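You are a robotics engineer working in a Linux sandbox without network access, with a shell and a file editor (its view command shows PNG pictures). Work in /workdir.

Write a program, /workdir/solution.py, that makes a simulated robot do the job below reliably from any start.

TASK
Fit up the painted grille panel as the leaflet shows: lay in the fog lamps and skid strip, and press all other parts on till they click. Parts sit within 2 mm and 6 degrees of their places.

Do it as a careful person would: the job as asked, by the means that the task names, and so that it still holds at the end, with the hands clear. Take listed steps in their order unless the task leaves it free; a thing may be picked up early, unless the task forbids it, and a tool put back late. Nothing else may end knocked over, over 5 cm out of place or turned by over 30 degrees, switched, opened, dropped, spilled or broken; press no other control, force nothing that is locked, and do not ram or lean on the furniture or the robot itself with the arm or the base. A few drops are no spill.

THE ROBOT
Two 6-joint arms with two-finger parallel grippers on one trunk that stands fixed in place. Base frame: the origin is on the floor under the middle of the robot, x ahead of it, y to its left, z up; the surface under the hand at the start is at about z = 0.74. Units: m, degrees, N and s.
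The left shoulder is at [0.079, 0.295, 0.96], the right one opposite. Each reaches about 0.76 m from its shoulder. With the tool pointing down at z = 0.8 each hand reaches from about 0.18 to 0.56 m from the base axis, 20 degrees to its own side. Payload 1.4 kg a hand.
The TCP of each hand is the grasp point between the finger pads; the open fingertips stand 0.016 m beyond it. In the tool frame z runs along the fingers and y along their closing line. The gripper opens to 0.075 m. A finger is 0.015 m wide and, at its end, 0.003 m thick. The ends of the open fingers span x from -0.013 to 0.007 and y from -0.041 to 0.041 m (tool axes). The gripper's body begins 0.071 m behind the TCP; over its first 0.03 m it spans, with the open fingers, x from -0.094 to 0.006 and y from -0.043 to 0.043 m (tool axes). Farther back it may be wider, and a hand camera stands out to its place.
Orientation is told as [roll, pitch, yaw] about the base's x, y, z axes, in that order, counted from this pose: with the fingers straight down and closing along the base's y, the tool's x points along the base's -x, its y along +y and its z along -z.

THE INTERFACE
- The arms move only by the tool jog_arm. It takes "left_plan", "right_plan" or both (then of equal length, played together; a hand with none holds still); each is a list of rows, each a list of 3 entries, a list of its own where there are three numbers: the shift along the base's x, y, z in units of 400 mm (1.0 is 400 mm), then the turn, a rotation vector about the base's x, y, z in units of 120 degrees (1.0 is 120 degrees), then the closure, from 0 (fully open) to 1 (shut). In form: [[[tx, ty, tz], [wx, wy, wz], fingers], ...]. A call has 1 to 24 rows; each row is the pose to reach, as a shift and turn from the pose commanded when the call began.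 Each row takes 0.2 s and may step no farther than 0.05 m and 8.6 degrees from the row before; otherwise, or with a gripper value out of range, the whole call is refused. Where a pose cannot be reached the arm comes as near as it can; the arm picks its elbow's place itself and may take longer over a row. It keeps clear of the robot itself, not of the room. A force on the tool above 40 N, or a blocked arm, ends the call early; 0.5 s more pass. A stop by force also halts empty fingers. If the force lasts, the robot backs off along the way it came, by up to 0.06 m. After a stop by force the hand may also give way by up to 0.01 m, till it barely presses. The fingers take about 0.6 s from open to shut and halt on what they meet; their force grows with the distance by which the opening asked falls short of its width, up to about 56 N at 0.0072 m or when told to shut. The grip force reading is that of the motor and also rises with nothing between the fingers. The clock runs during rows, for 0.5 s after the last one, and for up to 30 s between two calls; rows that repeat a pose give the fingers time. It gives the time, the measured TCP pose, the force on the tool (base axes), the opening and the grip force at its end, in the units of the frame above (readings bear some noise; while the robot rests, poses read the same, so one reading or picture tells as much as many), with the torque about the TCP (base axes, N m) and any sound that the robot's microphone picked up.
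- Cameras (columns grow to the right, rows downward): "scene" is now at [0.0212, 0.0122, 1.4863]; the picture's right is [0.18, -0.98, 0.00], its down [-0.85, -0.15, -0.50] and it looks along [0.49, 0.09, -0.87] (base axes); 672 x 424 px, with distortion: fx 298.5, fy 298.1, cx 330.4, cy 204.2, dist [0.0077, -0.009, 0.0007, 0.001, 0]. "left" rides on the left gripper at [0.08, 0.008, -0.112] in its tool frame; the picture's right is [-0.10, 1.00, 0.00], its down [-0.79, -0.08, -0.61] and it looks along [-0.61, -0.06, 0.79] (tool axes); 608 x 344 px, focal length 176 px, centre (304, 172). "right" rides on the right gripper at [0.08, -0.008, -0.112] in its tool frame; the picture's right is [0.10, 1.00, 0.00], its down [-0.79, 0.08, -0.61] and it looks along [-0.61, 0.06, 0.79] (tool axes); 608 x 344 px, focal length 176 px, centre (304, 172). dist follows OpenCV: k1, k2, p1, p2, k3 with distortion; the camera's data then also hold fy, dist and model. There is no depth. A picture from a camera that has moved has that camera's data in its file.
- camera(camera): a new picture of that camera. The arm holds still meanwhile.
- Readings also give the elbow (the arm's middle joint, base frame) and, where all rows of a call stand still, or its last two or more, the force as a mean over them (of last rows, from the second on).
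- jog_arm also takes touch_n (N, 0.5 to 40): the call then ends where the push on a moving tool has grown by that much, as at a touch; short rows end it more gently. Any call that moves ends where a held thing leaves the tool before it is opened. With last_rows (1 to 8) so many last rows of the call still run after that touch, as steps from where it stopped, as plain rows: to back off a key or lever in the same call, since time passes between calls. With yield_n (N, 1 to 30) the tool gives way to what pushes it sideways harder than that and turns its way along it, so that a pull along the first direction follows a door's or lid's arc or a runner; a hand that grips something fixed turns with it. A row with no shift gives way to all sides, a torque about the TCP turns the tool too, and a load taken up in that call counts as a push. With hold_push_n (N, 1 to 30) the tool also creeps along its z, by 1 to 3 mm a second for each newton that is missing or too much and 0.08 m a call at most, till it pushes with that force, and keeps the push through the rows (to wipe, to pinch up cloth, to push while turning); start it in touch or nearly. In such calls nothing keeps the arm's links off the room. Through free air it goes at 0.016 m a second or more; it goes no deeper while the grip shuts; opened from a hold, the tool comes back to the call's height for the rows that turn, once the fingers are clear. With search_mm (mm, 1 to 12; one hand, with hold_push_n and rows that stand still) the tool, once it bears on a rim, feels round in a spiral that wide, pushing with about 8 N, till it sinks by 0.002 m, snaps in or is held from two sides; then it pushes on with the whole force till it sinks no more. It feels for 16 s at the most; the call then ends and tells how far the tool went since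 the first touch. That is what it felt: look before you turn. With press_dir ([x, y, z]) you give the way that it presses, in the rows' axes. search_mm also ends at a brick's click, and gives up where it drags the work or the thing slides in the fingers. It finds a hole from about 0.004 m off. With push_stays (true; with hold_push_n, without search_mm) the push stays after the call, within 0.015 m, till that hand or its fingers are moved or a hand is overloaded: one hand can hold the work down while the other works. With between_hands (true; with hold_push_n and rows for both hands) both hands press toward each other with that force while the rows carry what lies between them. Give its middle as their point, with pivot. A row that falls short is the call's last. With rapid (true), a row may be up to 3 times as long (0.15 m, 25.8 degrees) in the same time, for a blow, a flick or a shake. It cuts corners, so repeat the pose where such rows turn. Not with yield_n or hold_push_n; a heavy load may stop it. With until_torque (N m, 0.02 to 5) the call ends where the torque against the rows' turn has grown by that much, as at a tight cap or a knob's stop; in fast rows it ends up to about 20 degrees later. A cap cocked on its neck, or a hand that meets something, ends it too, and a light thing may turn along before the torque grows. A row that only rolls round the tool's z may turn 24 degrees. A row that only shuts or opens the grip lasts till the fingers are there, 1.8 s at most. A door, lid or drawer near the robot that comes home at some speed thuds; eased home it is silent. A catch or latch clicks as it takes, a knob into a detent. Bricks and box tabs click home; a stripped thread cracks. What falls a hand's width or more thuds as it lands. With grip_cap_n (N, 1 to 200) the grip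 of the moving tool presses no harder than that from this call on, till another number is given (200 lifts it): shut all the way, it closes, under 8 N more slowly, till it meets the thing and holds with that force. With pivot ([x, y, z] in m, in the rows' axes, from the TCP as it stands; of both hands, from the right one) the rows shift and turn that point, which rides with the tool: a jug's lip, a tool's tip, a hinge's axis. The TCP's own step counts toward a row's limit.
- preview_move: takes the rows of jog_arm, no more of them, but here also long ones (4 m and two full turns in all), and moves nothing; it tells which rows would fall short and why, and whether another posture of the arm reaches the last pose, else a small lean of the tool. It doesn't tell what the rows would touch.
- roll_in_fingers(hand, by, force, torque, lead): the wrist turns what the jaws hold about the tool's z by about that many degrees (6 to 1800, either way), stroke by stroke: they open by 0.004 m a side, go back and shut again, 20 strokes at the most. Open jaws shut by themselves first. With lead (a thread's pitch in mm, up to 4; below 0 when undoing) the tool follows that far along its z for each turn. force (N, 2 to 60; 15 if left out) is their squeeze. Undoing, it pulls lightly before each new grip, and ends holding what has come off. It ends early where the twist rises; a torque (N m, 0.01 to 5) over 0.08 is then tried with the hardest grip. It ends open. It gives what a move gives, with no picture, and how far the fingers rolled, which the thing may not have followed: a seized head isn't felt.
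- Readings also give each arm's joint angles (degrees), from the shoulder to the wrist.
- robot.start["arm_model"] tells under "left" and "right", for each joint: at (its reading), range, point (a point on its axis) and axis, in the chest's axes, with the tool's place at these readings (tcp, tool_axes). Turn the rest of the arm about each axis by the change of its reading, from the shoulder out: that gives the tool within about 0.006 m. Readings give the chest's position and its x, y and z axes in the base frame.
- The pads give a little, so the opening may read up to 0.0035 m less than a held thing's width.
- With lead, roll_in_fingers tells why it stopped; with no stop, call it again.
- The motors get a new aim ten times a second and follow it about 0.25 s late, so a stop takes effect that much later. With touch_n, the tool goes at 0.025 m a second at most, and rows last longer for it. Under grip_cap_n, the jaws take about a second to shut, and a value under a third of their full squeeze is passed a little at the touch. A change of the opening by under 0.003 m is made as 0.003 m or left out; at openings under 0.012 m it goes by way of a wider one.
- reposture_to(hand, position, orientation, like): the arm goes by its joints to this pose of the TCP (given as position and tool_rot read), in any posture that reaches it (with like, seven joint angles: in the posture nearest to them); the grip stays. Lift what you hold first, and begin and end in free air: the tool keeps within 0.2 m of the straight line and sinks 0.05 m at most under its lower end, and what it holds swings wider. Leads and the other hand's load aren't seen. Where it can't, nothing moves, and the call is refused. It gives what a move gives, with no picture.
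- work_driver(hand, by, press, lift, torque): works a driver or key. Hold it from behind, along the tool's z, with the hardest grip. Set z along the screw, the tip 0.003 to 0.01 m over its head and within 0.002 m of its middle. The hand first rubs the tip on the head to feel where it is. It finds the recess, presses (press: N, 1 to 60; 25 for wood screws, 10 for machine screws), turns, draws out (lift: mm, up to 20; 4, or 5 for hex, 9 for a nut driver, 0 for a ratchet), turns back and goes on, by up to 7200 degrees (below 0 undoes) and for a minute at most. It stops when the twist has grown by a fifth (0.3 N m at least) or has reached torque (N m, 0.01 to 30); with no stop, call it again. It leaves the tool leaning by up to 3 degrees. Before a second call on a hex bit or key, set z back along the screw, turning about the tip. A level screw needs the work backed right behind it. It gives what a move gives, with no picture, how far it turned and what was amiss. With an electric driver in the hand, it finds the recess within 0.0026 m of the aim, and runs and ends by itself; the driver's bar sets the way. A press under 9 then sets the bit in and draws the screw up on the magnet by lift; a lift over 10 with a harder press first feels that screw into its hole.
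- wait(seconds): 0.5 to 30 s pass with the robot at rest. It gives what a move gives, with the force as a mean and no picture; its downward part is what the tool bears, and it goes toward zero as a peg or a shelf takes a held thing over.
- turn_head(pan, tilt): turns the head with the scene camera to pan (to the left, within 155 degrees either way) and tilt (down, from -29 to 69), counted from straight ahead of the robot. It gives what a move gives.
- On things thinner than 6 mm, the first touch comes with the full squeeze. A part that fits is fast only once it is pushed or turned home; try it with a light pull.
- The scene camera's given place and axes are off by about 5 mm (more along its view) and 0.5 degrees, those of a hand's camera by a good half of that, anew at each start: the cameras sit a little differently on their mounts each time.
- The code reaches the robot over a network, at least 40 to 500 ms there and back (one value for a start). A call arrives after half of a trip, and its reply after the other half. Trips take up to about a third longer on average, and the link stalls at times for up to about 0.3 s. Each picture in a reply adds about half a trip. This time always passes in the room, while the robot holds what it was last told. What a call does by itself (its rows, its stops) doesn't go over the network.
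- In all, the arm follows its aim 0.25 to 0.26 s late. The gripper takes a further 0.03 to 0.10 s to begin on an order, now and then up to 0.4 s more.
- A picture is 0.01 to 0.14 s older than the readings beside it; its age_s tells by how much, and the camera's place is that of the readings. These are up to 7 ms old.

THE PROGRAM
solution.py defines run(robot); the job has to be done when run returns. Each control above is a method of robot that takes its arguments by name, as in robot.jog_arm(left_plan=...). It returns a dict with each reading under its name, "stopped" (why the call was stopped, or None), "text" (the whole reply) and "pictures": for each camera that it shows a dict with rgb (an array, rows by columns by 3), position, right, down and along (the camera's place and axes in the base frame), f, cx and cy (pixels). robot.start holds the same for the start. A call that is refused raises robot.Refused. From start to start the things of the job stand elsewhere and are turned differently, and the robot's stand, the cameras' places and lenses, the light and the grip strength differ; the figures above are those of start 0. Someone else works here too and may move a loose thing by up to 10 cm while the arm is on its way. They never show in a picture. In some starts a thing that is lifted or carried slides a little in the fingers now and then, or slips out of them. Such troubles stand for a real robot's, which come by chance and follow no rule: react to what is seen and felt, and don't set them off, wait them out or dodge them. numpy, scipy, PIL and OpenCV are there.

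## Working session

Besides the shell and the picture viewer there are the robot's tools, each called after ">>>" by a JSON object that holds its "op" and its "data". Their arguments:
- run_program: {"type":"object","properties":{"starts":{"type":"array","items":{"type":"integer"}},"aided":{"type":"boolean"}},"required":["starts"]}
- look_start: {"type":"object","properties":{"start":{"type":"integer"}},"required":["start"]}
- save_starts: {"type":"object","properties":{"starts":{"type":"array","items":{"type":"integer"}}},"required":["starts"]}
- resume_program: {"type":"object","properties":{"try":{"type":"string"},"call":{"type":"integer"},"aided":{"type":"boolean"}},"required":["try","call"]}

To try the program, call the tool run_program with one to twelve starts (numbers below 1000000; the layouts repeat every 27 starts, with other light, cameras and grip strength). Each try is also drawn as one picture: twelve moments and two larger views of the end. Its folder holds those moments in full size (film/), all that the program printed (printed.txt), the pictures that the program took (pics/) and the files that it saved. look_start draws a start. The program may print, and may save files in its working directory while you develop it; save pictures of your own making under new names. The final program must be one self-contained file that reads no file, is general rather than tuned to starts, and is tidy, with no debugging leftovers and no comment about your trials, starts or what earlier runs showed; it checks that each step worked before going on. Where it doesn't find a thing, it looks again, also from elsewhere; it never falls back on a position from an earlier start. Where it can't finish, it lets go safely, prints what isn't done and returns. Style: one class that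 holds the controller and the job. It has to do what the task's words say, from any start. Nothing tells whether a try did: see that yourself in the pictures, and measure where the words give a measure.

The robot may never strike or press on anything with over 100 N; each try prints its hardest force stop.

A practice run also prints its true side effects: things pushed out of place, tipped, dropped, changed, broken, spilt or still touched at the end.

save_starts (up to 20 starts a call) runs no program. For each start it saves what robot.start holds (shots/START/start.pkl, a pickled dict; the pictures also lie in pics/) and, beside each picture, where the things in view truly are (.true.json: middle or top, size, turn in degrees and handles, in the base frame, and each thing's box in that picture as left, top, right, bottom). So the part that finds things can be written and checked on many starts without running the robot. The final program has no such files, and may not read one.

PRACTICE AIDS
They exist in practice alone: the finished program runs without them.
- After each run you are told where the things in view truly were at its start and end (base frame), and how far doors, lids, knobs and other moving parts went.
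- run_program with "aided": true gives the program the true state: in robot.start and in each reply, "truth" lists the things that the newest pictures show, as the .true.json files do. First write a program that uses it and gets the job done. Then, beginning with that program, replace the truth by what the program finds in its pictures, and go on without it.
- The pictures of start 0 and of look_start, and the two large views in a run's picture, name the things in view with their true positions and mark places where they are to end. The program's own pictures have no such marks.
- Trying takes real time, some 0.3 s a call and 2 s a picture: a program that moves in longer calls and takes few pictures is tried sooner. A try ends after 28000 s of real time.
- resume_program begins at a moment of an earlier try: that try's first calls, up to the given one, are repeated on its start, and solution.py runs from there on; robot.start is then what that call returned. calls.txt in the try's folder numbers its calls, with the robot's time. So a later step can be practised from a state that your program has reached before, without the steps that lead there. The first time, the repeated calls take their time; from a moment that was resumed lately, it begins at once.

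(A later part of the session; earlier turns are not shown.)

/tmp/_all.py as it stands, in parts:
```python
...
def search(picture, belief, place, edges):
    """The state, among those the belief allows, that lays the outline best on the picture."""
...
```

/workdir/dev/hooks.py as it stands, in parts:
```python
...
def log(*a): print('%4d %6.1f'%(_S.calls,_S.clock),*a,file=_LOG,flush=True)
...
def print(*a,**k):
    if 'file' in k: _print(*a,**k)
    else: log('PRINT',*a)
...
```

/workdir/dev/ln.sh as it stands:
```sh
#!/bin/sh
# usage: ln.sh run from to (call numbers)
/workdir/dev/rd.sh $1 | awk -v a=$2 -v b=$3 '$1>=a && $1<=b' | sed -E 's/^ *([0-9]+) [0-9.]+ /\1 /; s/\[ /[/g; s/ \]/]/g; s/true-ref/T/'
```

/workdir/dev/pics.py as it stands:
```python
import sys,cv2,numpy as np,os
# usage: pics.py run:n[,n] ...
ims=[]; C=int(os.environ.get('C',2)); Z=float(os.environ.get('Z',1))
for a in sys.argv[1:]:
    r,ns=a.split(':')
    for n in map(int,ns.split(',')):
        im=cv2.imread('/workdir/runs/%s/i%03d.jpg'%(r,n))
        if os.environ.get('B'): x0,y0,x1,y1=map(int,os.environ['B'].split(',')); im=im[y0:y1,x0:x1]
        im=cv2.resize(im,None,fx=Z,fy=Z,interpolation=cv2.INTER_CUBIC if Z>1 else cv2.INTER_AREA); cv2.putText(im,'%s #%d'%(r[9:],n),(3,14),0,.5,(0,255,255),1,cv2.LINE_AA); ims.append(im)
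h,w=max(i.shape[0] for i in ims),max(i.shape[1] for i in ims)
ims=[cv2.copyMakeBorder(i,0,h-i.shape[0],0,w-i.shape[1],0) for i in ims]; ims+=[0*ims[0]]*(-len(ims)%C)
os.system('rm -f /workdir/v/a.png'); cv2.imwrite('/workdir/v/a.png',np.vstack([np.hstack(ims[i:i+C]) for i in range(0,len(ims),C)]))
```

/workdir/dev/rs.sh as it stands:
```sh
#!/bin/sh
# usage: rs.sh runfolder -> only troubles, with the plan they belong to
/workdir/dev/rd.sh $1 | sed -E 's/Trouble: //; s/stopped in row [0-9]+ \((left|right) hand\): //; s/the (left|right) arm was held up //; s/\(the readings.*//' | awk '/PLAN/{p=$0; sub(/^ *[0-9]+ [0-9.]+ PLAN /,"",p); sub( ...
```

```bash
cd /workdir && cat src/a_core.py src/c_vision.py
```

```text
"""Fits up the grille panel: finds each part, takes it, sets it in its place and presses it home."""
import re
from types import SimpleNamespace

import cv2
import numpy as np
from scipy.optimize import linear_sum_assignment
from scipy.spatial import ConvexHull
from scipy.spatial.transform import Rotation

MM = 0.001
DEG = np.pi / 180
TABLE_Z = 0.74
PANEL_Z = 0.774


# Poses are 4 x 4 matrices; most helpers also take stacks of them.

def shift(x=0.0, y=0.0, z=0.0):
    offset = np.stack(np.broadcast_arrays(x, y, z), -1)
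    pose = np.tile(np.eye(4), offset.shape[:-1] + (1, 1))
    pose[..., :3, 3] = offset
    return pose


def turn(axis, angle):
    i, j = {"x": (1, 2), "y": (2, 0), "z": (0, 1)}[axis]
    pose = np.tile(np.eye(4), np.shape(angle) + (1, 1))
    pose[..., i, i] = pose[..., j, j] = np.cos(angle)
    pose[..., j, i] = np.sin(angle)
    pose[..., i, j] = -np.sin(angle)
    return pose


def to_pose(vector):
    """Pose from a shift and a rotation vector."""
    vector = np.asarray(vector, float)
    pose = shift(vector[..., 0], vector[..., 1], vector[..., 2])
    pose[..., :3, :3] = Rotation.from_rotvec(vector[..., 3:]).as_matrix()
    return pose


def to_vector(pose):
    return np.concatenate([pose[..., :3, 3], Rotation.from_matrix(pose[..., :3, :3]).as_rotvec()], -1)


def inverse(pose):
    return np.linalg.inv(pose)


def apply(pose, points):
    points = np.asarray(points, float)
    if points.ndim == 1:
        return pose[..., :3, :3] @ points + pose[..., :3, 3]
    return points @ np.swapaxes(pose[..., :3, :3], -1, -2) + pose[..., None, :3, 3]


def norm(vectors):
    return np.linalg.norm(vectors, axis=-1)


def difference(pose, origin):
    """The shift and the rotation vector that lead from one pose to another."""
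    return np.concatenate([(pose - origin)[..., :3, 3], to_vector(pose @ inverse(origin))[..., 3:]], -1)


# The arm. Joints: azimuth, shoulder, elbow, wrist pitch, wrist swing, roll.

SHOULDER = {"left": shift(0.06, 0.3, 0.96), "right": shift(0.06, -0.3, 0.96)}
FINGERS_DOWN = turn("y", np.pi)
WRIST_TO_TOOL = shift(-0.044, 0, -0.1663) @ FINGERS_DOWN
SHOULDER_OFFSET, UPPER_ARM, FOREARM, FOREARM_BEND, WRIST_LINK = 0.02, 0.264, 0.25224, 13.76 * DEG, 0.074
JOINT_LOW = np.array([-140, -60, 27, -86, -80, -117]) * DEG
JOINT_HIGH = np.array([140, 115, 165, 86, 80, 117]) * DEG
FRICTION = np.array([0.17, 0.33, 0.26, 0.15, 0.19, 0.16]) * DEG
STIFFNESS = np.array([80, 80, 80, 10, 10, 10])


def forward(joints):
    """Tool pose in the shoulder's frame."""
    azimuth, shoulder, elbow, pitch, swing, roll = np.moveaxis(joints, -1, 0)
    return (turn("z", azimuth) @ shift(x=SHOULDER_OFFSET) @ turn("y", shoulder) @ shift(z=UPPER_ARM)
            @ turn("y", elbow - FOREARM_BEND) @ shift(z=FOREARM) @ turn("y", pitch + FOREARM_BEND - np.pi)
            @ shift(z=-WRIST_LINK) @ turn("x", swing) @ turn("z", roll) @ WRIST_TO_TOOL)


def backward(pose):
    """Joint angles for a tool pose in the shoulder's frame; the elbow is straight if it is too far."""
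    wrist = pose @ inverse(WRIST_TO_TOOL)
    azimuth = np.arctan2(wrist[..., 1, 3], wrist[..., 0, 3])
    wrist = turn("z", -azimuth) @ wrist
    lean = np.arctan2(wrist[..., 0, 2], wrist[..., 2, 2])
    swing = -np.arcsin(np.clip(wrist[..., 1, 2], -1, 1))
    roll = np.arctan2(wrist[..., 1, 0], wrist[..., 1, 1])
    out = wrist[..., 0, 3] + WRIST_LINK * np.sin(lean) - SHOULDER_OFFSET
    up = wrist[..., 2, 3] + WRIST_LINK * np.cos(lean)
    bend = np.arccos(np.clip((out**2 + up**2 - UPPER_ARM**2 - FOREARM**2) / (2 * UPPER_ARM * FOREARM), -1, 1))
    shoulder = np.arctan2(out, up) - np.arctan2(FOREARM * np.sin(bend), UPPER_ARM + FOREARM * np.cos(bend))
    elbow = bend + FOREARM_BEND
    return np.stack([azimuth, shoulder, elbow, lean + np.pi - shoulder - elbow, swing, roll], -1)


def yielding(joints):
    """How far each joint gives for a newton that pushes the fingertips up."""
    heights = apply(forward(joints[..., None, :] + 1e-5 * np.eye(7, 6)), [0, 0, 0.015])[..., 2]
    return (heights[..., :6] - heights[..., 6:]) / 1e-5 / STIFFNESS


# What is estimated for each arm: how it differs from its readings, and the pose of the part it deals with.

OFFSETS, BASE, MOUNT, GIVE, LOCAL, PART = (slice(6 * k, 6 * k + 6) for k in range(6))
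LOCAL_SIGMA = np.array([0.09, 0.07, 0.09, 0.17, 0.15, 0.2]) * DEG
GIVE_MEAN = np.array([0.13, 0.045, 0.045, 0.4, 0.17, 0.09]) * DEG
STATE_SIGMA = np.concatenate([np.array([1, 2, 2, 3.5, 1.5, 3.5]) * DEG, [16 * MM, 9 * MM, 9 * MM], [0.7 * DEG] * 3,
                              [2 * MM, 2.5 * MM, 3.5 * MM], [0.35 * DEG] * 3, 0.6 * GIVE_MEAN, LOCAL_SIGMA, [MM] * 6])


def true_joints(arm, states, joints):
    """Joint angles for their readings, with offsets, sag under gravity and play in the gears."""
    _, shoulder, elbow, pitch, _, _ = np.moveaxis(joints, -1, 0)
    upper, fore = UPPER_ARM * np.sin(shoulder), FOREARM * np.sin(shoulder + elbow - FOREARM_BEND)
    hand = apply(forward(joints * [0, 1, 1, 1, 1, 1]), [-0.025, 0, -0.09])
    at_wrist = 6.2 * WRIST_LINK * np.sin(shoulder + elbow + pitch) + 6.9 * (hand[..., 0] - SHOULDER_OFFSET - upper - fore)
    at_elbow = at_wrist + 20.3 * fore
    loads = np.stack(np.broadcast_arrays(arm.play, at_elbow + 32.6 * upper, at_elbow, at_wrist,
                                         -np.tanh(hand[..., 1] / 0.007), 0), -1)
    actual = joints + states[..., OFFSETS] + states[..., LOCAL] + states[..., GIVE] * loads
    actual[..., 3] += states[..., GIVE][..., 5] * np.tanh(at_wrist / 0.1)
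    return actual


def true_tool(arm, states, joints):
    return SHOULDER[arm.name] @ to_pose(states[..., BASE]) @ forward(true_joints(arm, states, joints))


def joints_for(arm, poses):
    """The joint readings at which the tool truly has these poses in the room."""
    joints = wanted = backward(inverse(SHOULDER[arm.name] @ to_pose(arm.belief.mean[BASE])) @ poses)
    for _ in range(2):
        joints = joints + wanted - true_joints(arm, arm.belief.mean, joints)
    return joints


def new_belief(sigma):
    return SimpleNamespace(mean=np.zeros(len(sigma)), cov=np.diag(np.square(sigma)))


def loosen(belief, block, sigma, keep=0.0):
    """Keeps only a share of what is known about a block of the state and adds new doubt."""
    belief.mean[block] *= keep
    belief.cov[block] *= keep
    belief.cov[:, block] *= keep
    belief.cov[block, block] += np.diag(np.square(sigma))


def root_of(belief):
    return np.linalg.cholesky(belief.cov + 1e-14 * np.eye(len(belief.mean)))


def adjust(belief, misfit, sigma, start=None, outlier=np.inf, shared=0.0):
    """The belief after learning that misfit(state) is zero, within sigma and an error shared by all entries."""
    root, size = root_of(belief), len(belief.mean)
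    place = np.append(np.zeros(size) if start is None else np.linalg.solve(root, start - belief.mean), 0)
    for _ in range(3):
        state = belief.mean + root @ place[:size]
        values = misfit(np.vstack([state, state + 1e-3 * root.T]))
        slopes = np.vstack([(values[1:] - values[0]) / 1e-3, np.full(values.shape[1], shared)])
        errors = values[0] + shared * place[size]
        weighted = slopes / np.square(sigma) / (1 + (errors / outlier) ** 2) ** 2
        information = weighted @ slopes.T + np.eye(size + 1)
        place -= np.linalg.solve(information, weighted @ errors + place)
    return SimpleNamespace(mean=belief.mean + root @ place[:size], surprise=norm(place),
                           cov=root @ inverse(information)[:size, :size] @ root.T)


def nudged(pose, about, vector):
    """A pose after a small shift and a turn about a point."""
    return shift(*about) @ to_pose(vector) @ shift(*-about) @ pose


# Pictures. A body is a shape with its pose.

SCENE_SIGMA = [4 * MM, 4 * MM, 8 * MM, 0.4 * DEG, 0.4 * DEG, 0.4 * DEG]


def read_picture(data):
    pose = shift(*data["position"])
    left, _, right = np.linalg.svd(np.array([data["right"], data["down"], data["along"]], float).T)
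    pose[:3, :3] = left @ right
    return SimpleNamespace(rgb=np.asarray(data["rgb"], np.float32), pose=pose,
                           focal=np.array([data["f"], data.get("fy", data["f"])], float),
                           middle=np.array([data["cx"], data["cy"]]) - 0.5,
                           lens=np.array(data.get("dist", np.zeros(5)), float))


def project(picture, points):
    """Pixels of points in the camera's frame."""
    flat = points[..., :2] / np.maximum(points[..., 2:], MM)
    if picture.lens.any():
        k1, k2, p1, p2, k3 = picture.lens
        square = np.minimum((flat**2).sum(-1, keepdims=True), 3)
        flat = flat * (1 + square * (k1 + square * (k2 + square * k3)) + 2 * flat @ [[p2], [p1]]) + square * [p2, p1]
    return flat * picture.focal + picture.middle


def in_frame(picture, pixels, margin=3):
    return ((pixels > margin) & (pixels < np.array(picture.rgb.shape[1::-1]) - 1 - margin)).all(-1)


def sample(image, pixels):
    """Values of an image at a two-dimensional array of pixels."""
    return cv2.remap(image, pixels.astype(np.float32), None, cv2.INTER_LINEAR, borderMode=cv2.BORDER_REPLICATE)


def unit(vectors):
    return vectors / (norm(vectors)[..., None] + 1e-12)


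def moved(pose, bodies):
    return [(shape, pose @ own) for shape, own in bodies]


def cast(bodies, rays):
    """Distance and colour of what unit rays from the origin meet first."""
    distance, colour = np.full(len(rays), np.inf), np.full(len(rays), WOOD)
    for shape, pose in bodies:
        near = np.flatnonzero(norm(np.cross(rays, apply(pose, shape.centre))) < shape.radius)
        if len(near):
            normals = shape.planes[:, :3] @ pose[:3, :3].T
            slope = rays[near] @ normals.T + 1e-12
            reach = (normals @ pose[:3, 3] - shape.planes[:, 3]) / slope
            enter = np.maximum.reduceat(np.where(slope < 0, reach, 0), shape.starts, 1)
            enter[enter >= np.minimum.reduceat(np.where(slope > 0, reach, np.inf), shape.starts, 1)] = np.inf
            nearer = enter.min(1) < distance[near]
            distance[near[nearer]] = enter.min(1)[nearer]
            colour[near[nearer]] = shape.colours[enter.argmin(1)[nearer]]
    return distance, colour


def outline(picture, bodies, others):
    """Points on the visible outlines of bodies in the camera's frame, with the colour step across each."""
    found = []
    for shape, pose in bodies:
        facing = (shape.faces * (inverse(pose)[:3, 3] - shape.points)[:, None]).sum(-1)
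        rim = facing[:, 0] * facing[:, 1] < 0
        found.append(np.column_stack([apply(pose, shape.points[rim]), shape.steps[rim] @ pose[:3, :3].T,
                                      shape.faces[rim].sum(1) @ pose[:3, :3].T, shape.paint[rim]]))
    found = np.vstack(found)
    found = found[(found[:, 2] > 0.02) & in_frame(picture, project(picture, found[:, :3]))]
    points, steps, paint = found[:, :3], found[:, 3:6], found[:, 9].astype(int)
    outward = unit(np.cross(points, steps))
    outward *= np.sign((outward * found[:, 6:9]).sum(1))[:, None]
    along = project(picture, points + steps / 2) - project(picture, points - steps / 2)
    across = unit(along[:, ::-1] * [1, -1])
    scale = ((project(picture, points + 1e-5 * outward) - project(picture, points)) * across).sum(1) / 1e-5
    rays = unit(points + np.array([-2, 0.02, 1.5])[:, None, None] * outward / (np.abs(scale)[:, None] + 1e-6))
    distance, colour = (a.reshape(3, -1) for a in cast(bodies + others, rays.reshape(-1, 3)))
    seen = (distance > norm(points) - [[0.02], [0.0005], [0.02]]).all(0) & (colour[1:] != paint).all(0)
    return SimpleNamespace(points=points[seen], across=(across * np.sign(scale)[:, None])[seen],
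                           contrast=unit(PALETTE[colour[2]] - PALETTE[paint])[seen],
                           weight=np.minimum(norm(along) / 3, 1)[seen])


def search(picture, belief, place, edges):
    """The state, among those the belief allows, that lays the outline best on the picture."""
    root = root_of(belief)
    every = slice(None, None, 1 + len(edges.points) // 250)
    points, across, contrast, weight = edges.points[every], edges.across[every], edges.contrast[every], edges.weight[every]
    pixels = project(picture, apply(place(np.vstack([belief.mean, belief.mean + 0.01 * root.T])), points))
    ways, sizes, _ = np.linalg.svd((pixels[1:] - pixels[0]).reshape(len(root), -1) / 0.01, full_matrices=False)
    spread = norm(sizes) / np.sqrt(len(points))
    basis = (root @ ways[:, :6]).T
    random = np.random.default_rng(0)
    trials = np.vstack([np.zeros(6), random.normal(size=(1500, 6)) * random.uniform(0.5, 1.6, (1500, 1))])
    best, scatter = trials[:1], 1.0
    while scatter * spread > 0.6:
        reach = np.clip(0.4 * scatter * spread, 1, 6)
        image = cv2.GaussianBlur(picture.rgb, (0, 0), 0.6 * reach)
        pixels = project(picture, apply(place(belief.mean + trials @ basis), points))
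        step = ((sample(image, pixels + reach * across) - sample(image, pixels - reach * across)) * contrast).sum(-1)
        score = 60 * np.tanh(step / 50) @ weight / weight.sum() - 0.5 * (trials**2).sum(1)
        best = trials[np.argsort(-score)[:20]]
        scatter *= 0.7
        jitter = random.normal(size=(500, 6)) * np.minimum(0.4 * scatter * sizes[0] / (sizes[:6] + 1e-9), 0.5 * scatter**0.5)
        trials = np.vstack([best, np.repeat(best, 25, 0) + jitter])
    return belief.mean + best[0] @ basis


def trace(picture, belief, place, bodies, others):
    """Fits the outline of bodies to a picture.

    place(states) gives the pose of the bodies' common frame in the camera's; others, in the camera's frame, may
    hide them. Returns the new belief, with the share and the length of the outline that was found.
    """
    def edges_at(state):
        pose = place(state)
        edges = outline(picture, moved(pose, bodies), others)
        edges.points = apply(inverse(pose), edges.points)
        return edges

    def misfit(states):
        return ((project(picture, apply(place(states), edges.points)) - targets) * edges.across).sum(-1)

    unseen = SimpleNamespace(mean=belief.mean, cov=belief.cov, surprise=0.0, share=0.0, length=0.0)
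    edges = edges_at(belief.mean)
    if edges.weight.sum() < 4 or len(edges.points) < 6:
        return unseen
    state = search(picture, belief, place, edges)
    image = cv2.GaussianBlur(picture.rgb, (0, 0), 0.7)
    for reach in (3, 2, 1.5):
        edges = edges_at(state)
        if edges.weight.sum() < 4:
            return unseen
        pixels = project(picture, apply(place(state), edges.points))
        offsets = np.arange(-reach - 1, reach + 1.1, 0.5)
        profile = (sample(image, pixels + offsets[:, None, None] * edges.across) * edges.contrast).sum(-1)
        slope = profile[2:] - profile[:-2]
        peaks = np.where((slope[1:-1] >= slope[2:]) & (slope[1:-1] > slope[:-2]), slope[1:-1], 0)
        index, column = (peaks / (1 + (offsets[2:-2, None] / reach) ** 2)).argmax(0), np.arange(len(pixels))
        before, peak, after = (slope[index + k, column] for k in range(3))
        fine = np.clip(0.25 * (after - before) / np.maximum(2 * peak - before - after, 1e-6), -0.25, 0.25)
        targets = pixels + (offsets[index + 2] + fine)[:, None] * edges.across
        weight = edges.weight * np.clip((peaks[index, column] - 4) / 8, 1e-6, 1)
        sigma = 0.3 * np.sqrt((1 + weight.sum() / 60) / weight)
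        fit = adjust(belief, misfit, sigma, state, outlier=0.6 * reach, shared=0.2)
        state = fit.mean
    fit.length = weight @ (np.abs(misfit(state)) < 1)
    fit.share = fit.length / edges.weight.sum()
    return fit


def top_view(picture, image, xs, ys, z):
    """An image of the picture, laid out on a level grid with x along its rows."""
    grid = np.stack(np.broadcast_arrays(xs[:, None], ys[None], z), -1)
    return sample(image, project(picture, apply(inverse(picture.pose), grid)))


def find_panel(picture):
    """Pose of the panel in the room, with x to the right and y away from the robot, and the camera's error."""
    cell = 4 * MM
    xs, ys = np.arange(0.05, 0.95, cell), np.arange(-0.7, 0.7, cell)
    view = top_view(picture, picture.rgb, xs, ys, PANEL_Z)
    blueness = np.clip(4 * (view[..., 2] - view[..., 0]) / (view.mean(-1) + 20), -1, 1)
    patches = [(np.multiply(PANEL_OUTLINE, [1.08, 1.16]), -1), (PANEL_OUTLINE, 1)] + [(h, -0.5) for h in PANEL_HOLES]
    matches = []
    for yaw in np.arange(-120, -59, 1.5) * DEG:
        template = np.zeros((111, 151), np.float32)
        for patch, value in patches:
            cells = np.dot(patch, turn("z", yaw)[:2, :2].T) * MM / cell + [55, 75]
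            cv2.fillPoly(template, [np.int32(16 * cells[:, ::-1])], value, shift=4)
        _, score, _, (column, row) = cv2.minMaxLoc(cv2.matchTemplate(blueness, template, cv2.TM_CCORR))
        matches.append((score, shift(xs[row + 55], ys[column + 75], PANEL_Z) @ turn("z", yaw)))
    rough = max(matches, key=lambda match: match[0])[1]
    belief = new_belief([*SCENE_SIGMA, 8 * MM, 8 * MM, 0, 0, 0, 2 * DEG])
    fit = trace(picture, belief, lambda s: inverse(picture.pose @ to_pose(s[..., :6])) @ rough @ to_pose(s[..., 6:]),
                [(PANEL, shift())], [])
    if fit.share < 0.6:
        raise RuntimeError("the panel isn't in sight")
    return rough @ to_pose(fit.mean[6:]), to_pose(fit.mean[:6])
```

```bash
cd /workdir && ls runs | tail -14; cat dev/rd.sh; for s in 8 20 21; do echo == $s; dev/rs.sh 017_start$s; done
```

```text
015_start9
016_start9
017_start11
017_start14
017_start15
017_start17
017_start19
017_start20
017_start21
017_start23
017_start24
017_start25
017_start4
017_start8
#!/bin/sh
# usage: rd.sh runfolder  -> filtered log
grep -vE ' fit |  parts |  truth |  notice ' runs/$1/log.txt | sed -E 's/  +/ /g; s/jog_arm \{\} //; s/; the commanded pose.*//' | cut -c1-170
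== 8
 40 117.7 (out of reach). <plan> s4 left cost 27 at [228. 135.] [ 0 -24 -91] -> [ 0 -24 -88] w12 seat #14
 45 135.9 (out of reach). <plan> s4 left cost 25 at [228. 133.5] [ 0 -16 -91] -> [ 0 -16 -88] w12 seat #15
 51 154.7 (out of reach). <plan> s4 left cost 29 at [228. 135.] [ 0 20 -91] -> [ 0 20 92] w12 seat #16
 57 175.2 (out of reach). <plan> s4 left cost 31 at [228. 135.] [ 0 -12 -91] -> [ 0 -12 -88] w12 seat #17
 390 861.7 the running lamp doesn't go in. <at #109> run right cost 2 at [325.5 135. ] [ 0 -12 111] -> [ 0 -12 92] w16 seat #88
 454 979.2 the running lamp doesn't go in. <at #132> run right cost 2 at [327. 135.] [ 0 -12 112] -> [ 0 -12 -88] w16 seat #111
 717 1517.7 the radar cover doesn't go in. <at #201> radar right cost 4 at [ 445.5 -417. ] [ 0 -20 74] -> [ 0 -20 92] w24 seat #180
 952 2011.6 END fitted 20 clicks 17 fails 7 real 1450 cpu 105
== 20
 566 1110.2 the radar cover doesn't go in. <at #154> radar right cost 7 at [ 489. -397.5] [ 0 -24 70] -> [ 0 -24 83] w24 seat #133
 654 1295.9 the fingers don't get round the skid strip. <sight #171> strip right cost 143 at [ 621. -192.] [ 0 -44 76] -> [ 0 -44 83] w24 seat #167
 693 1367.7 the fingers don't get round the skid strip. <sight #176> strip right cost 162 at [ 621. -192.] [ 0 32 -104] -> [ 0 32 -125] w24 STOP [ 501.4 -464.7] #172
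 731 1458.7 the fingers don't get round the skid strip. <sight #181> strip right cost 175 at [ 624. -181.5] [ 0 -44 76] -> [ 0 -44 83] w24 seat #177
 738 1480.9 (out of reach). <plan> strip right cost 195 at [ 624. -183.] [ 0 36 -104] -> [ 0 36 -140] w24 STOP [ 452.8 -490. ] #182
 776 1571.7 the fingers don't get round the skid strip. <sight #187> strip right cost 202 at [ 622.5 -184.5] [ 0 -44 76] -> [ 0 -44 83] w24 seat #183
 782 1585.6 (out of reach). <plan> strip right cost 225 at [ 622.5 -183. ] [ 0 36 -103] -> [ 0 36 -108] w24 STOP [ 459.9 -453. ] #188
 784 1589.5 Not done: skid strip, push rivet, push rivet, push rivet, push rivet <plan> 
 787 1596.0 END fitted 15 clicks 13 fails 7 real 1109 cpu 88
== 21
 564 1088.5 the radar cover doesn't go in. <at #153> radar left cost 7 at [ 312. -205.5] [ 0 -28 -103] -> [ 0 -28 -84] w24 seat #132
 744 1422.9 the fingers don't get round the push rivet. <sight #195> rivet right cost 51 at [ 556.9 -203.4] [ 0 9 -108] -> [ 0 9 97] w16 STOP [280. -62.7] #191 
 871 1656.2 END fitted 20 clicks 17 fails 2 real 1186 cpu 93
```

```bash
cd /workdir && dev/ln.sh 017_start8 325 395 | cut -c1-130; echo; dev/ln.sh 017_start8 455 500 | cut -c1-130
```

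```text
332 F [-0.6, -0.6, 18.2] w 0.0 heard: snap
333 press run left L0/0 [11, 18, 3] ok
339 PLAN run right cost 2 at [325.5 135.] [0 -12 111] -> [0 -12 92] w16 seat #88 T [1.5 5. -0.5] yaw -67 tilt 0
342 sight #89 [0.1 0.3 18.3 -0.1 -0.5 -1.3] T [1.3 5. -0.5] yaw -67 tilt 0
345 sight #90 [-4.1 -1.1 -8.9 0.6 -0.6 0.1] T [1.3 5.1 -0.5] yaw -67 tilt 0
353 picked #91 gap 14.9 grip [-0.5 -0.1 0.7 -0.1 0. 0.4] T [1.2 5.7 1.1] yaw -68 tilt 0
356 #92 at [2.5 3.2 24.2 0.6 0.1 0.3] Fz 1 T [-9.4 13.2 25.5] yaw -87 tilt 0
358 #93 at [-1.5 0.3 12.2 0.3 -0. -0.1] Fz 1 T [-6.4 9.2 13.5] yaw -87 tilt 0
360 #94 at [-0.7 -1.2 5.4 -0.1 -0.1 -0.1] Fz 4 T [-5.4 9.2 8.5] yaw -87 tilt 0
362 #95 at [-0.9 1.5 5.5 0.4 0.2 -0.2] Fz 6 T [-7.4 8.2 8.5] yaw -87 tilt 0
364 #96 at [0.2 -1. 5.6 -0. -0. 0.3] Fz 7 T [-5.4 10.2 8.5] yaw -87 tilt 0
366 #97 at [0.7 1.8 5.6 0.4 0.2 -0.1] Fz 6 T [-7.4 10.2 8.5] yaw -87 tilt 0
368 #98 at [0.9 -0.3 5.7 0.1 0. 0.2] Fz 6 T [-5.4 11.2 8.5] yaw -87 tilt 0
370 #99 at [0.9 -0.4 5.7 -0.1 -0. 0.1] Fz 7 T [-5.4 11.2 8.5] yaw -87 tilt 0
372 #100 at [-0.2 0.6 5.7 0.1 0.1 -0.1] Fz 7 T [-6.4 9.2 8.5] yaw -87 tilt 0
374 #101 at [-2.1 -1.1 5.7 -0. 0. -0.1] Fz 7 T [-4.4 7.2 8.5] yaw -87 tilt 0
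376 #102 at [-0.5 -1.8 5.7 -0.2 -0.1 -0.3] Fz 5 T [-3.4 8.2 8.5] yaw -88 tilt 0
378 #103 at [0.1 1.7 5.7 -0.2 -0.1 0.1] Fz 7 T [-6.4 8.2 8.5] yaw -87 tilt 0
380 #104 at [1.5 -2.3 5.7 -0.4 -0.1 0.] Fz 5 T [-3.4 11.2 8.5] yaw -87 tilt 1
382 #105 at [0.5 3.2 5.4 0.3 0.1 0.1] Fz 6 T [-8.4 9.2 8.5] yaw -87 tilt 0
384 #106 at [1.1 -1.1 5.7 -0. 0. 0.5] Fz 6 T [-5.4 11.2 8.5] yaw -87 tilt 0
386 #107 at [0.9 -0.3 5.4 0.1 0.1 -0.1] Fz 7 T [-5.4 10.2 8.5] yaw -87 tilt 0
388 #108 at [-1.7 2.4 5.7 0.5 0.1 -0.1] Fz 7 T [-7.4 7.2 8.5] yaw -87 tilt 0
390 #109 at [-0.6 -3.5 6. -0.3 -0.2 -0.1] Fz 5 T [-2.4 9.2 8.5] yaw -87 tilt 0
390 PRINT Trouble: the running lamp doesn't go in.
394 #110 at [281.6 201.4 -8. 0.4 0.9 19.8] Fz -0 

458 #133 at [-281.4 -200.2 -6.6 1. -0.5 -160.7] Fz 0 
465 PLAN run right cost 25 at [330. 133.5] [0 -36 112] -> [0 -36 92] w16 seat #134 T [1. 5.5 -0.5] yaw -68 tilt 0
468 sight #135 [10. 1.6 16.3 -0.5 -0.2 -0.7] T [1.1 5.3 -0.5] yaw -68 tilt 0
471 sight #136 [0.6 -2.3 -9.1 0.5 1.2 0.3] T [1. 5.8 -0.5] yaw -68 tilt 0
477 picked #137 gap 14.6 grip [0.2 -0.4 0.3 -0.1 0.1 -0.3] T [0.3 4.7 0.7] yaw -67 tilt 3
480 #138 at [-0.3 3.7 22.9 0.5 0.3 0.1] Fz 1 T [-3.4 5.2 23.5] yaw -88 tilt 2
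482 #139 at [-1.2 1.5 12.3 0.3 0.1 0.2] Fz 0 T [-1.4 5.2 12.5] yaw -88 tilt 2
484 #140 at [0.3 -1.7 1.1 -0.3 -0.3 0.1] Fz 5 T [0.6 6.2 1.5] yaw -88 tilt 1
485 inserted run
493 F [1.5, 1.0, 18.5] w 0.0 heard: snap
494 press run right L12/-0 [10, 19, 2] ok
498 PLAN sens right cost 2 at [591. -207.] [0 8 -95] -> [0 8 -13] w22 seat #142 T [1. 6. -0.5] yaw 95 tilt 0
```

```bash
cd /workdir && dev/ln.sh 017_start21 505 600 | cut -c1-130; cat dev/seefit.py
```

```text
510 F [-0.6, 0.6, 18.1] w 0.0 heard: snap
511 press cam right L8/-0 [12, 18, 4] ok
517 PLAN radar left cost 7 at [312. -205.5] [0 -28 -103] -> [0 -28 -84] w24 seat #132 T [-1. -1.5 -0.5] yaw 77 tilt 0
519 sight #133 [5.8 -1.7 17.5 0.3 -0.2 0.1] T [-0.8 -0.1 -0.5] yaw 77 tilt 0
522 sight #134 [-5.4 0. -8.4 0.2 -0.3 0.3] T [-0.9 -0.2 -0.5] yaw 77 tilt 0
527 picked #135 gap 22.6 grip [-1. -0.1 -0.2 0.1 -0.7 -0.1] T [-1. 0.8 0.] yaw 77 tilt 0
530 #136 at [-0.8 -0.5 23.3 -0.1 -0. -0.1] Fz 1 T [-3.6 1.9 23.5] yaw 96 tilt 0
532 #137 at [-0.7 -0.5 11.5 -0.1 0. -0.1] Fz 1 T [-3.6 1.9 11.5] yaw 96 tilt 0
534 #138 at [0.3 0.9 7.3 0.1 -0.1 0.4] Fz 11 T [-2.6 0.9 7.5] yaw 97 tilt 0
536 #139 at [0.1 0.7 7.1 0.1 -0.2 0.3] Fz 9 T [-2.6 0.9 7.5] yaw 97 tilt 1
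538 #140 at [-0.2 -0.5 7.1 0. 0. -0.] Fz 9 T [-3.6 0.9 7.5] yaw 97 tilt 1
540 #141 at [1.8 0.1 6.4 0.1 -0.4 -0.2] Fz 8 T [-2.6 -1.1 6.5] yaw 96 tilt 0
542 #142 at [0.1 -1.2 7.1 -0. -0.1 -0.1] Fz 10 T [-4.6 0.9 7.5] yaw 96 tilt 1
544 #143 at [-0.4 0.5 7.1 0.2 -0. 0.2] Fz 10 T [-2.6 1.9 7.5] yaw 97 tilt 1
546 #144 at [-0.1 0.8 7.1 0. -0.2 -0.] Fz 9 T [-2.6 0.9 7.5] yaw 97 tilt 1
548 #145 at [-1. -0.3 6.9 -0.2 -0. 0.5] Fz 10 T [-3.6 1.9 7.5] yaw 97 tilt 1
550 #146 at [0.9 0. 6.9 0.1 -0.1 -0.1] Fz 8 T [-2.6 -0.1 7.5] yaw 97 tilt 2
552 #147 at [0.6 -0.2 6.8 0.1 -0.3 -0.6] Fz 7 T [-3.6 0.9 7.5] yaw 96 tilt 2
554 #148 at [-0.8 -0.1 6.7 0. 0. 0.4] Fz 9 T [-3.6 1.9 7.5] yaw 97 tilt 2
556 #149 at [0. 0.1 6.6 -0.1 -0. -0.4] Fz 9 T [-2.6 0.9 7.5] yaw 96 tilt 2
558 #150 at [-0.1 -0. 6.6 -0.2 -0.1 0.1] Fz 11 T [-2.6 0.9 7.5] yaw 97 tilt 2
560 #151 at [-0.2 0.1 6.5 -0. 0. -0.1] Fz 10 T [-2.6 1.9 7.5] yaw 96 tilt 3
562 #152 at [0.7 0. 6.5 -0.1 -0.4 -0.] Fz 11 T [-2.6 0.9 7.5] yaw 97 tilt 2
564 #153 at [-0.6 -0.5 6.6 0.1 -0.3 -0.2] Fz 10 T [-3.6 1.9 7.5] yaw 96 tilt 2
564 PRINT Trouble: the radar cover doesn't go in.
568 #154 at [308. -136.7 -8. -0.1 -0.4 -19.1] Fz 0 
576 PLAN radar right cost 8 at [315. -205.5] [0 -28 79] -> [0 -28 96] w24 seat #155 T [-2. -3.5 0.5] yaw 78 tilt 0
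579 sight #156 [8.6 -1.7 15.2 0.9 -0. 1.1] T [-1.5 -2.5 0.5] yaw 78 tilt 0
582 sight #157 [-4.5 -1.3 -9.1 0.3 0.3 0.] T [-1.4 -2.9 0.5] yaw 78 tilt 0
586 picked #158 gap 22.6 grip [0.5 0.1 0. -0.1 -0.6 -0.1] T [-1. -2.7 0.5] yaw 78 tilt 0
589 #159 at [0.1 -0.2 25.5 -0.1 -0.2 -0.1] Fz 0 T [-2.6 -2.1 25.5] yaw 96 tilt 1
591 #160 at [-1.5 0.7 12.1 0.1 0.2 -0.1] Fz 1 T [-3.6 -3.1 11.5] yaw 96 tilt 1
593 #161 at [1.4 -0.8 7.2 -0.1 -0.3 0.1] Fz 6 T [-2.6 -0.1 7.5] yaw 97 tilt 0
595 #162 at [0.9 -0.4 1.4 -0.4 -0.3 -0.] Fz 3 T [-2.6 -1.1 1.5] yaw 96 tilt 0
596 inserted radar
exec(open('/workdir/dev/lib.py').read())
# usage: seefit.py run:n[,n..] ... -> each part fit in those pictures
ims=[]; half=int(os.environ.get('H',36)); cols=int(os.environ.get('C',4)); size=int(os.environ.get('S',300))
for a in sys.argv[1:]:
    r,ns=a.split(':'); R=Rec(r)
    for n in map(int,ns.split(',')):
        p=R.pic(n); F=[f for f in R.fits if f['n']==n and f['name']!='panel']
        if os.environ.get('LAST'): F=F[-1:]
        for f in F: ims.append(crop(p,f,[asfit(p,f)],half,size,'%s #%d %.2f'%(r[9:],n,f['share'])))
save('a',grid(ims,cols))
```

```bash
cd /workdir && grep -E '#(8[5-9]|9[0-9]|11[0-9]|13[4-9]|140) fit' runs/017_start8/log.txt | sed -E 's/  +/ /g' | cut -d' ' -f4- | paste - - - ; C=2 python3 dev/pics.py 017_start8:93,139 017_start21:135,138
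```

```text
#85 fit panel share 0.99 len 166 surprise 1.5	#86 fit panel share 0.97 len 160 surprise 1.5	#87 fit panel share 0.82 len 189 surprise 1.5
#88 fit panel share 0.98 len 295 surprise 3.2	#89 fit panel share 0.96 len 321 surprise 3.5	#89 fit running lamp share 0.83 len 81 surprise 1.4
#90 fit panel share 0.92 len 254 surprise 2.3	#90 fit running lamp share 0.84 len 84 surprise 1.1	#91 fit panel share 0.93 len 276 surprise 2.5
#91 fit running lamp share 0.90 len 72 surprise 2.0	#92 fit panel share 0.84 len 188 surprise 8.9	#93 fit panel share 0.84 len 172 surprise 8.7
#94 fit panel share 0.58 len 118 surprise 6.3	#95 fit panel share 0.75 len 153 surprise 8.5	#96 fit panel share 0.82 len 167 surprise 9.0
#97 fit panel share 0.73 len 150 surprise 7.9	#98 fit panel share 0.84 len 173 surprise 9.0	#99 fit panel share 0.78 len 159 surprise 8.5
#110 fit panel share 0.95 len 315 surprise 1.8	#111 fit panel share 0.97 len 512 surprise 2.4	#112 fit panel share 0.96 len 335 surprise 2.1
#112 fit running lamp share 0.78 len 74 surprise 1.1	#113 fit panel share 0.94 len 257 surprise 2.2	#113 fit running lamp share 0.89 len 90 surprise 0.8
#114 fit panel share 0.93 len 277 surprise 1.9	#114 fit running lamp share 0.95 len 71 surprise 1.1	#115 fit panel share 0.23 len 48 surprise 3.8
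#116 fit panel share 0.17 len 36 surprise 2.6	#117 fit panel share 0.25 len 51 surprise 4.1	#118 fit panel share 0.24 len 49 surprise 3.1
#119 fit panel share 0.24 len 49 surprise 2.8	#134 fit panel share 0.95 len 297 surprise 2.1	#135 fit panel share 0.91 len 263 surprise 2.6
#135 fit running lamp share 0.91 len 64 surprise 1.0	#136 fit panel share 0.86 len 204 surprise 7.1	#136 fit running lamp share 0.92 len 35 surprise 1.6
#137 fit panel share 0.84 len 235 surprise 2.5	#137 fit running lamp share 0.94 len 31 surprise 2.0	#138 fit panel share 0.91 len 210 surprise 4.9
#139 fit panel share 0.91 len 196 surprise 2.8	#140 fit panel share 0.91 len 161 surprise 3.1	
```

View /workdir/v/a.png

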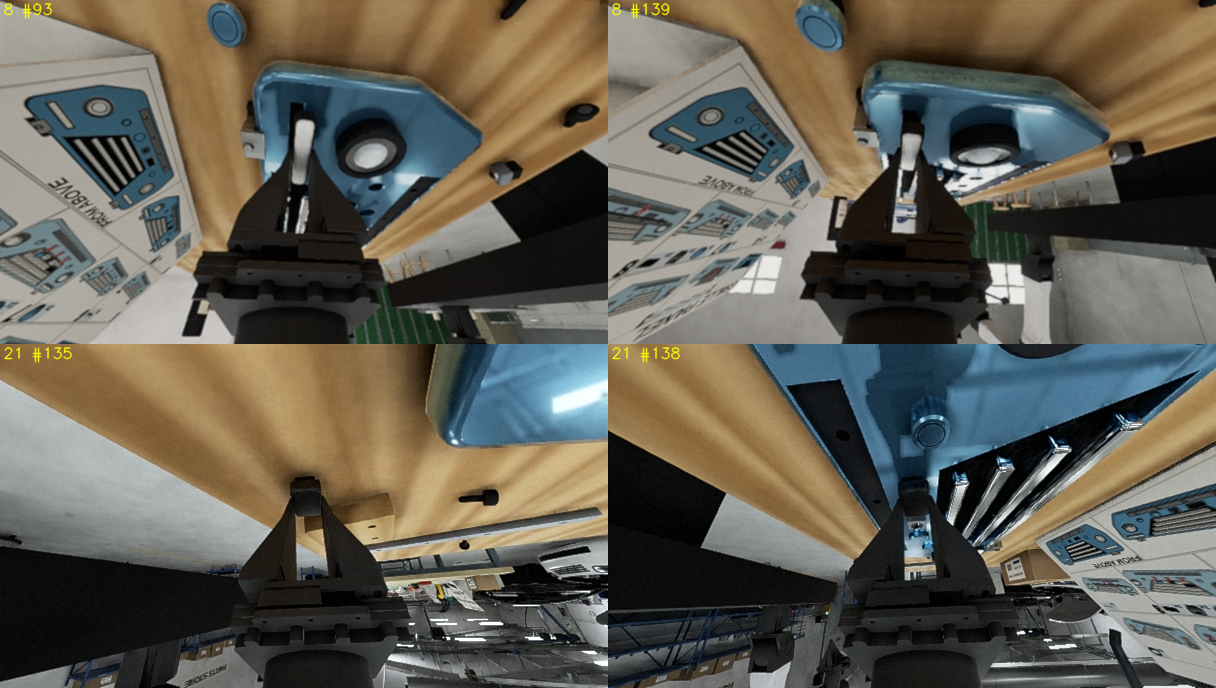

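```bash
cd /workdir && cat > dev/bias.py <<'E'
import re,sys,glob,numpy as np,collections
np.set_printoptions(precision=1,suppress=True,linewidth=200)
D=collections.defaultdict(list); rej=[]; tot=0
for f in sorted(sum([glob.glob('/workdir/runs/%s_start*/log.txt'%r) for r in sys.argv[1:]],[])):
    st=f.split('start')[1].split('/')[0]; ats=[]; bad=[]
    for l in open(f):
        m=re.search(r'#(\d+) fit panel share (\S+) len (\d+) surprise (\S+)',l)
        if m:
            n,s,L,u=int(m[1]),float(m[2]),int(m[3]),float(m[4]); tot+=1
            if s>0 and L/s>50 and not(s>.6 and L>30 and u<3+L/40): bad.append('#%d:%.2f/%d/%.0f'%(n,s,L,u))
        if ' PLAN ' in l: ats=[]; plan=l
        m=re.search(r'#(\d+) at \[(.*?)\]',l)
        if m: ats.append(np.array(m[2].split(),float))
        if ' inserted ' in l: D[l.split()[-1]].append((st,len(ats)-2,ats[-1],int(re.findall(r'\[(.*?)\]',plan)[2].split()[1])))
    print(st,len(bad),' '.join(bad[:7]))
for k,v in D.items():
    A=np.array([a[2] for a in v]); print(k,'n',len(v),'mean',A.mean(0)[:3],'sd',A.std(0)[:3],'dips',' '.join(str(a[1]) for a in v))
    if k in('radar','run','cam'): print('    ',' '.join('%s:p%d:%.1f'%(a[0],a[3],a[2][0]) for a in v))
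E
python3 dev/bias.py 017; H=30 C=4 python3 dev/seefit.py 017_start21:133,134,135,158 017_start20:134,135,136 017_start8:183
```

```text
11 7 #202:0.57/122/2 #203:0.58/122/2 #205:0.57/118/2 #206:0.57/121/2 #207:0.58/121/2 #208:0.57/119/2 #209:0.60/126/2
14 5 #16:0.60/58/2 #180:0.60/329/2 #210:0.59/94/3 #211:0.51/69/5 #212:0.50/69/5
15 2 #71:0.34/20/4 #151:0.54/73/2
17 1 #157:0.58/91/1
19 0 
20 0 
21 0 
23 0 
24 1 #111:0.57/115/2
25 0 
4 0 
8 48 #92:0.84/188/9 #93:0.84/172/9 #94:0.58/118/6 #95:0.75/153/8 #96:0.82/167/9 #97:0.73/150/8 #98:0.84/173/9
s4 n 12 mean [ 0.5 -0.   0.1] sd [0.9 0.4 0.8] dips 1 1 1 2 1 2 3 1 1 1 1 1
s3 n 12 mean [0.9 0.1 0.5] sd [0.8 0.3 1.1] dips 2 2 1 1 1 1 1 1 1 2 1 1
s2 n 12 mean [ 1.  -0.2  0.5] sd [0.5 0.2 0.8] dips 1 1 1 2 1 1 1 1 1 1 1 1
s1 n 10 mean [ 0.9 -0.   0.1] sd [0.5 0.4 0.7] dips 3 1 1 1 2 1 1 1 1 1
fog n 20 mean [ 2.  -0.1  1.9] sd [1.2 0.3 1.4] dips 1 1 1 1 1 1 1 1 1 1 1 1 1 1 1 1 1 1 1 1
ring n 20 mean [ 1.3 -0.1  1. ] sd [0.7 0.3 1.5] dips 4 1 1 1 1 1 1 1 2 1 1 1 1 1 1 4 3 1 1 1
run n 20 mean [ 0.  -0.1  1.3] sd [0.5 0.7 1.1] dips 1 2 1 3 1 2 1 1 1 4 1 1 1 15 1 1 1 1 1 1
     11:p4:0.0 11:p28:-0.8 14:p8:-0.4 14:p8:-0.1 15:p0:0.1 15:p0:0.4 17:p0:0.4 17:p16:-0.5 20:p-16:-0.1 20:p0:0.2 21:p0:0.2 21:p8:0.0 24:p0:0.0 24:p-43:1.8 25:p20:-0.7 25:p0:0.1 4:p32:-0.6 4:p0:-0.0 8:p0:0.0 8:p-36:0.3
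sens n 20 mean [1.1 0.  1.1] sd [1.2 0.2 1.1] dips 1 1 1 1 1 1 2 1 1 1 1 1 1 1 1 5 1 1 1 1
tow n 10 mean [ 0.6 -0.   0.6] sd [1.3 0.3 0.4] dips 3 1 3 1 1 3 6 1 2 1
cam n 9 mean [-0.1 -0.   2.7] sd [0.3 1.3 0.7] dips 1 1 1 1 2 1 3 3 1
     11:p-52:0.5 14:p-52:-0.2 15:p-52:-0.1 17:p-52:-0.4 20:p-60:-0.4 21:p-56:0.4 24:p-56:-0.2 25:p-56:-0.1 8:p-52:-0.1
radar n 9 mean [0.4 0.8 0.6] sd [0.7 1.3 1. ] dips 1 12 1 1 4 2 1 6 15
     11:p-36:-0.2 14:p-16:-0.0 15:p-4:0.6 17:p-36:1.6 20:p-28:-0.2 21:p-28:0.9 24:p0:1.5 25:p-36:-0.4 8:p-20:-0.3
strip n 8 mean [ 0.7 -0.2  0. ] sd [0.7 0.3 0.5] dips 12 1 1 7 1 2 16 1
rivet n 28 mean [-0.1 -0.   6.6] sd [0.5 0.5 0.9] dips 1 1 1 1 1 1 1 1 1 1 1 1 1 1 1 1 1 1 1 1 1 1 1 16 1 1 1 1
```

View /workdir/v/a.png

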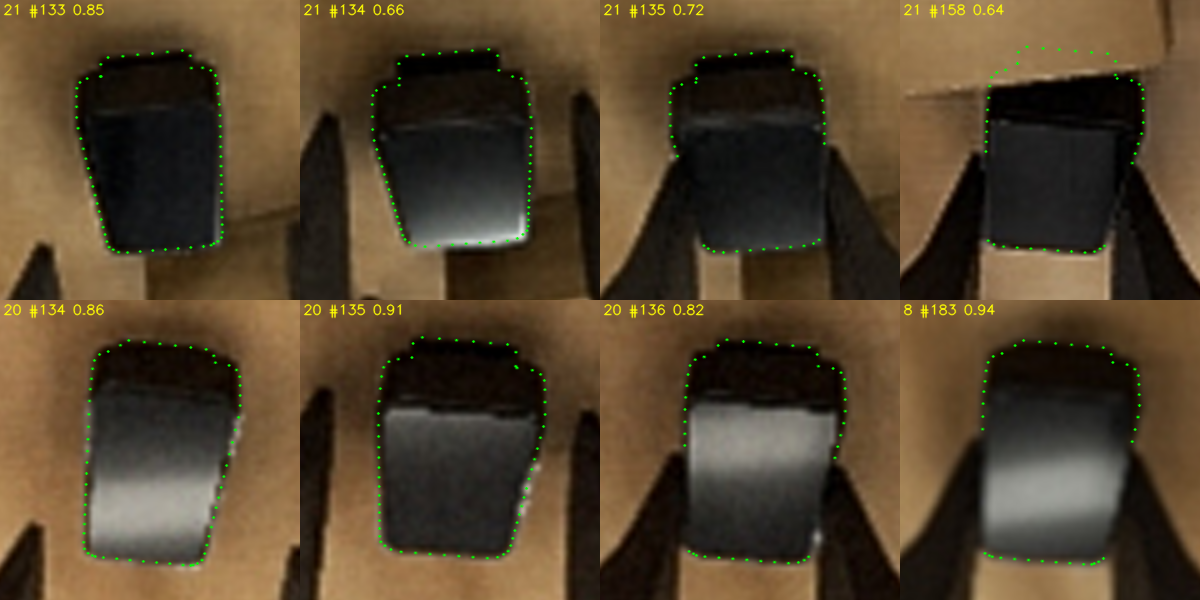

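```bash
cd /workdir && cat > dev/diperr.py <<'E'
import re,sys,glob,numpy as np,collections
np.set_printoptions(precision=1,suppress=True,linewidth=200)
# estimate error (true - believed) of the held part just above the seat, in the frame of the grip (x along tool)
D=collections.defaultdict(list)
for f in sorted(glob.glob('/workdir/runs/%s_start*/log.txt'%sys.argv[1])):
    st=f.split('start')[1].split('/')[0]; tries=[]
    for l in open(f):
        if ' PLAN ' in l:
            k=l.split()[3]; g=np.array(re.findall(r'\[(.*?)\]',l)[2].split(),float); tries=[t for t in tries if t[0]==k]+[(k,l.split()[4],g,[])] if ' seat ' in l else tries+[('x','',g,[])]
        m=re.search(r'#(\d+) at \[(.*?)\].*true-ref \[(.*?)\]',l)
        if m: tries[-1][3].append((np.array(m[2].split(),float),np.array(m[3].split(),float)))
        if ' inserted ' in l and tries[-1][3]:
            ref=tries[-1][3][-1][1]
            for k,h,g,A in tries:
                A=[a for a in A if abs(a[0][0])<10]
                if k=='x' or len(A)<3: continue
                c,s=np.cos(np.radians(g[2])),np.sin(np.radians(g[2])); R=np.array([[c,s,0],[-s,c,0],[0,0,1]])
                E=np.array([R@(t-ref*[1,1,0])-a[:3] for a,t in A[:-1]])
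                D[k].append((st,h[0],int(g[1]),len(A)-2,E.mean(0)))
            tries=[]
for k,v in D.items():
    E=np.array([a[-1] for a in v]); print(k,'median',np.median(E,0),'sd',E.std(0))
    if k in sys.argv[2:]:
        for a in sorted(v,key=lambda a:a[2]): print('    ',*a)
E
python3 dev/diperr.py 017 radar tow sens
```

```text
s4 median [-0.6  0.   1. ] sd [0.8 0.8 0.5]
s3 median [-0.8 -0.2  0.7] sd [1.  0.5 0.7]
s2 median [-0.8  0.2  0.8] sd [0.6 0.3 0.6]
s1 median [-1.   0.1  0.8] sd [0.8 0.4 1.1]
fog median [-1.6  0.4  0.3] sd [1.2 0.5 1. ]
ring median [-0.9  0.1  1.2] sd [0.8 0.4 1.5]
run median [-0.2 -0.   1. ] sd [2.  2.5 0.7]
sens median [-0.7 -0.1  0.2] sd [1.3 0.4 1. ]
     17 r -40 1 [-1.9 -0.5  0.3]
     21 r -40 1 [-2.4 -0.6  0.3]
     24 l -40 1 [ 0.8  0.1 -0.9]
     11 l -36 1 [-0.6 -0.3 -0.1]
     15 r -36 1 [-1.4 -0.3 -0.1]
     20 r -36 1 [-2.8  0.9  1. ]
     4 r -32 1 [-2.5  0.4 -0.2]
     8 r -32 1 [-3.2 -0.3  1.2]
     14 r -28 1 [-2.5 -0.3  0.4]
     25 r -28 5 [-1.1 -0.4  0.2]
     21 l -20 1 [-0.7 -0.   0.2]
     14 r 0 1 [ 0.1 -0.8 -0.3]
     17 r 0 2 [ 0.1 -0.4  0. ]
     20 r 0 1 [0.1 0.5 0.2]
     15 r 4 1 [ 0.3 -0.   0. ]
     4 r 8 1 [ 0.6 -0.2  0.6]
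     8 r 8 1 [-1.8  0.2  3.8]
     24 r 12 1 [ 1.2 -0.1 -1. ]
     11 r 20 1 [-0.3  0.5  1.7]
     25 r 36 1 [ 0.3  0.  -0.2]
tow median [-1.   0.3  0.3] sd [1.6 0.4 0.5]
     14 r -36 1 [-1. -0. -0.]
     15 r -36 3 [-2.5  0.5  0.9]
     24 r -36 16 [-3.   0.5  1. ]
     24 r -36 6 [-3.2 -0.2  0.9]
     21 r -32 3 [ 0.2 -0.4 -0.3]
     25 r -28 1 [-1.9  0.3  0.3]
     11 l -20 3 [-1.3 -0.6  1. ]
     4 r 8 2 [0.5 0.5 0.1]
     8 r 8 1 [0.3 0.3 1.2]
     20 r 12 1 [ 1.2  0.3 -0.2]
     17 r 16 1 [1.4 0.5 0.3]
cam median [-1.5 -0.2 -1.1] sd [2.6 1.4 0.2]
radar median [-1.7  0.4  0.4] sd [1.  0.5 0.9]
     11 l -36 1 [-0.5 -0.2 -0.5]
     17 r -36 1 [-1.6  0.4 -0.1]
     25 r -36 6 [-0.2 -0.7 -0.7]
     20 r -28 4 [-1.9 -0.4  0.3]
     21 l -28 16 [-2.2 -0.2  0.5]
     21 r -28 2 [-0.6  0.5 -0.1]
     20 r -24 16 [-1.9  0.5  0.1]
     8 r -20 16 [-3.1  0.7  1.6]
     8 r -20 15 [-3.5 -0.5  1.3]
     14 r -16 12 [-2.1  0.6  0.8]
     15 r -4 1 [-0.5  0.4  0.9]
     24 l 0 1 [-0.9  1.   2.8]
strip median [-0.5  0.1  0.2] sd [0.7 0.5 0.4]
```

```bash
cd /workdir && cat >> dev/diperr.py <<'E'
A=[(a[2],a[1],k,*a[-1]) for k,v in D.items() for a in v if k not in('cam','rivet') and abs(a[-1][1])<2]
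for lo,hi in((-60,-33),(-32,-25),(-24,-13),(-12,-3),(-2,2),(3,10),(11,18),(19,40)):
    for name,sel in(('small',lambda k:k in('sens','tow','radar','run')),('big',lambda k:k in('fog','ring')),('long',lambda k:k[0]=='s' and k!='sens')):
        B=np.array([a[3:] for a in A if lo<=a[0]<=hi and sel(a[2])])
        print('%4d %-5s n%2d'%(lo,name,len(B)),*(('x%5.1f(%.1f) z%5.1f'%(np.median(B[:,0]),B[:,0].std(),np.median(B[:,2])),) if len(B) else (' '*18,)),end=' | ')
    print()
E
python3 dev/diperr.py 017 | tail -8
```

```text
 -60 small n15 x -1.4(1.1) z  0.3 |  -60 big   n11 x -2.2(1.4) z  0.1 |  -60 long  n 6 x -0.5(0.9) z  0.4 | 
 -32 small n 9 x -1.9(1.0) z  0.3 |  -32 big   n 6 x -1.9(1.0) z -0.3 |  -32 long  n 4 x -1.0(1.1) z  0.2 | 
 -24 small n 7 x -1.9(1.2) z  0.8 |  -24 big   n 1 x -2.0(0.0) z -0.3 |  -24 long  n12 x -1.6(0.7) z  0.5 | 
 -12 small n 1 x -0.5(0.0) z  0.9 |  -12 big   n 0                    |  -12 long  n14 x -0.7(0.6) z  0.7 | 
  -2 small n12 x -0.1(0.4) z  0.4 |   -2 big   n18 x -1.0(0.5) z  1.3 |   -2 long  n 6 x -0.9(0.6) z  1.3 | 
   3 small n 9 x  0.3(0.7) z  0.9 |    3 big   n 3 x -0.6(0.1) z  0.8 |    3 long  n 5 x -0.4(0.6) z  1.5 | 
  11 small n 4 x  1.2(0.2) z -0.2 |   11 big   n 0                    |   11 long  n 5 x -0.4(0.5) z  1.2 | 
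  19 small n 4 x  0.2(0.6) z  1.4 |   19 big   n 0                    |   19 long  n 2 x  0.0(0.3) z  1.3 | 
```

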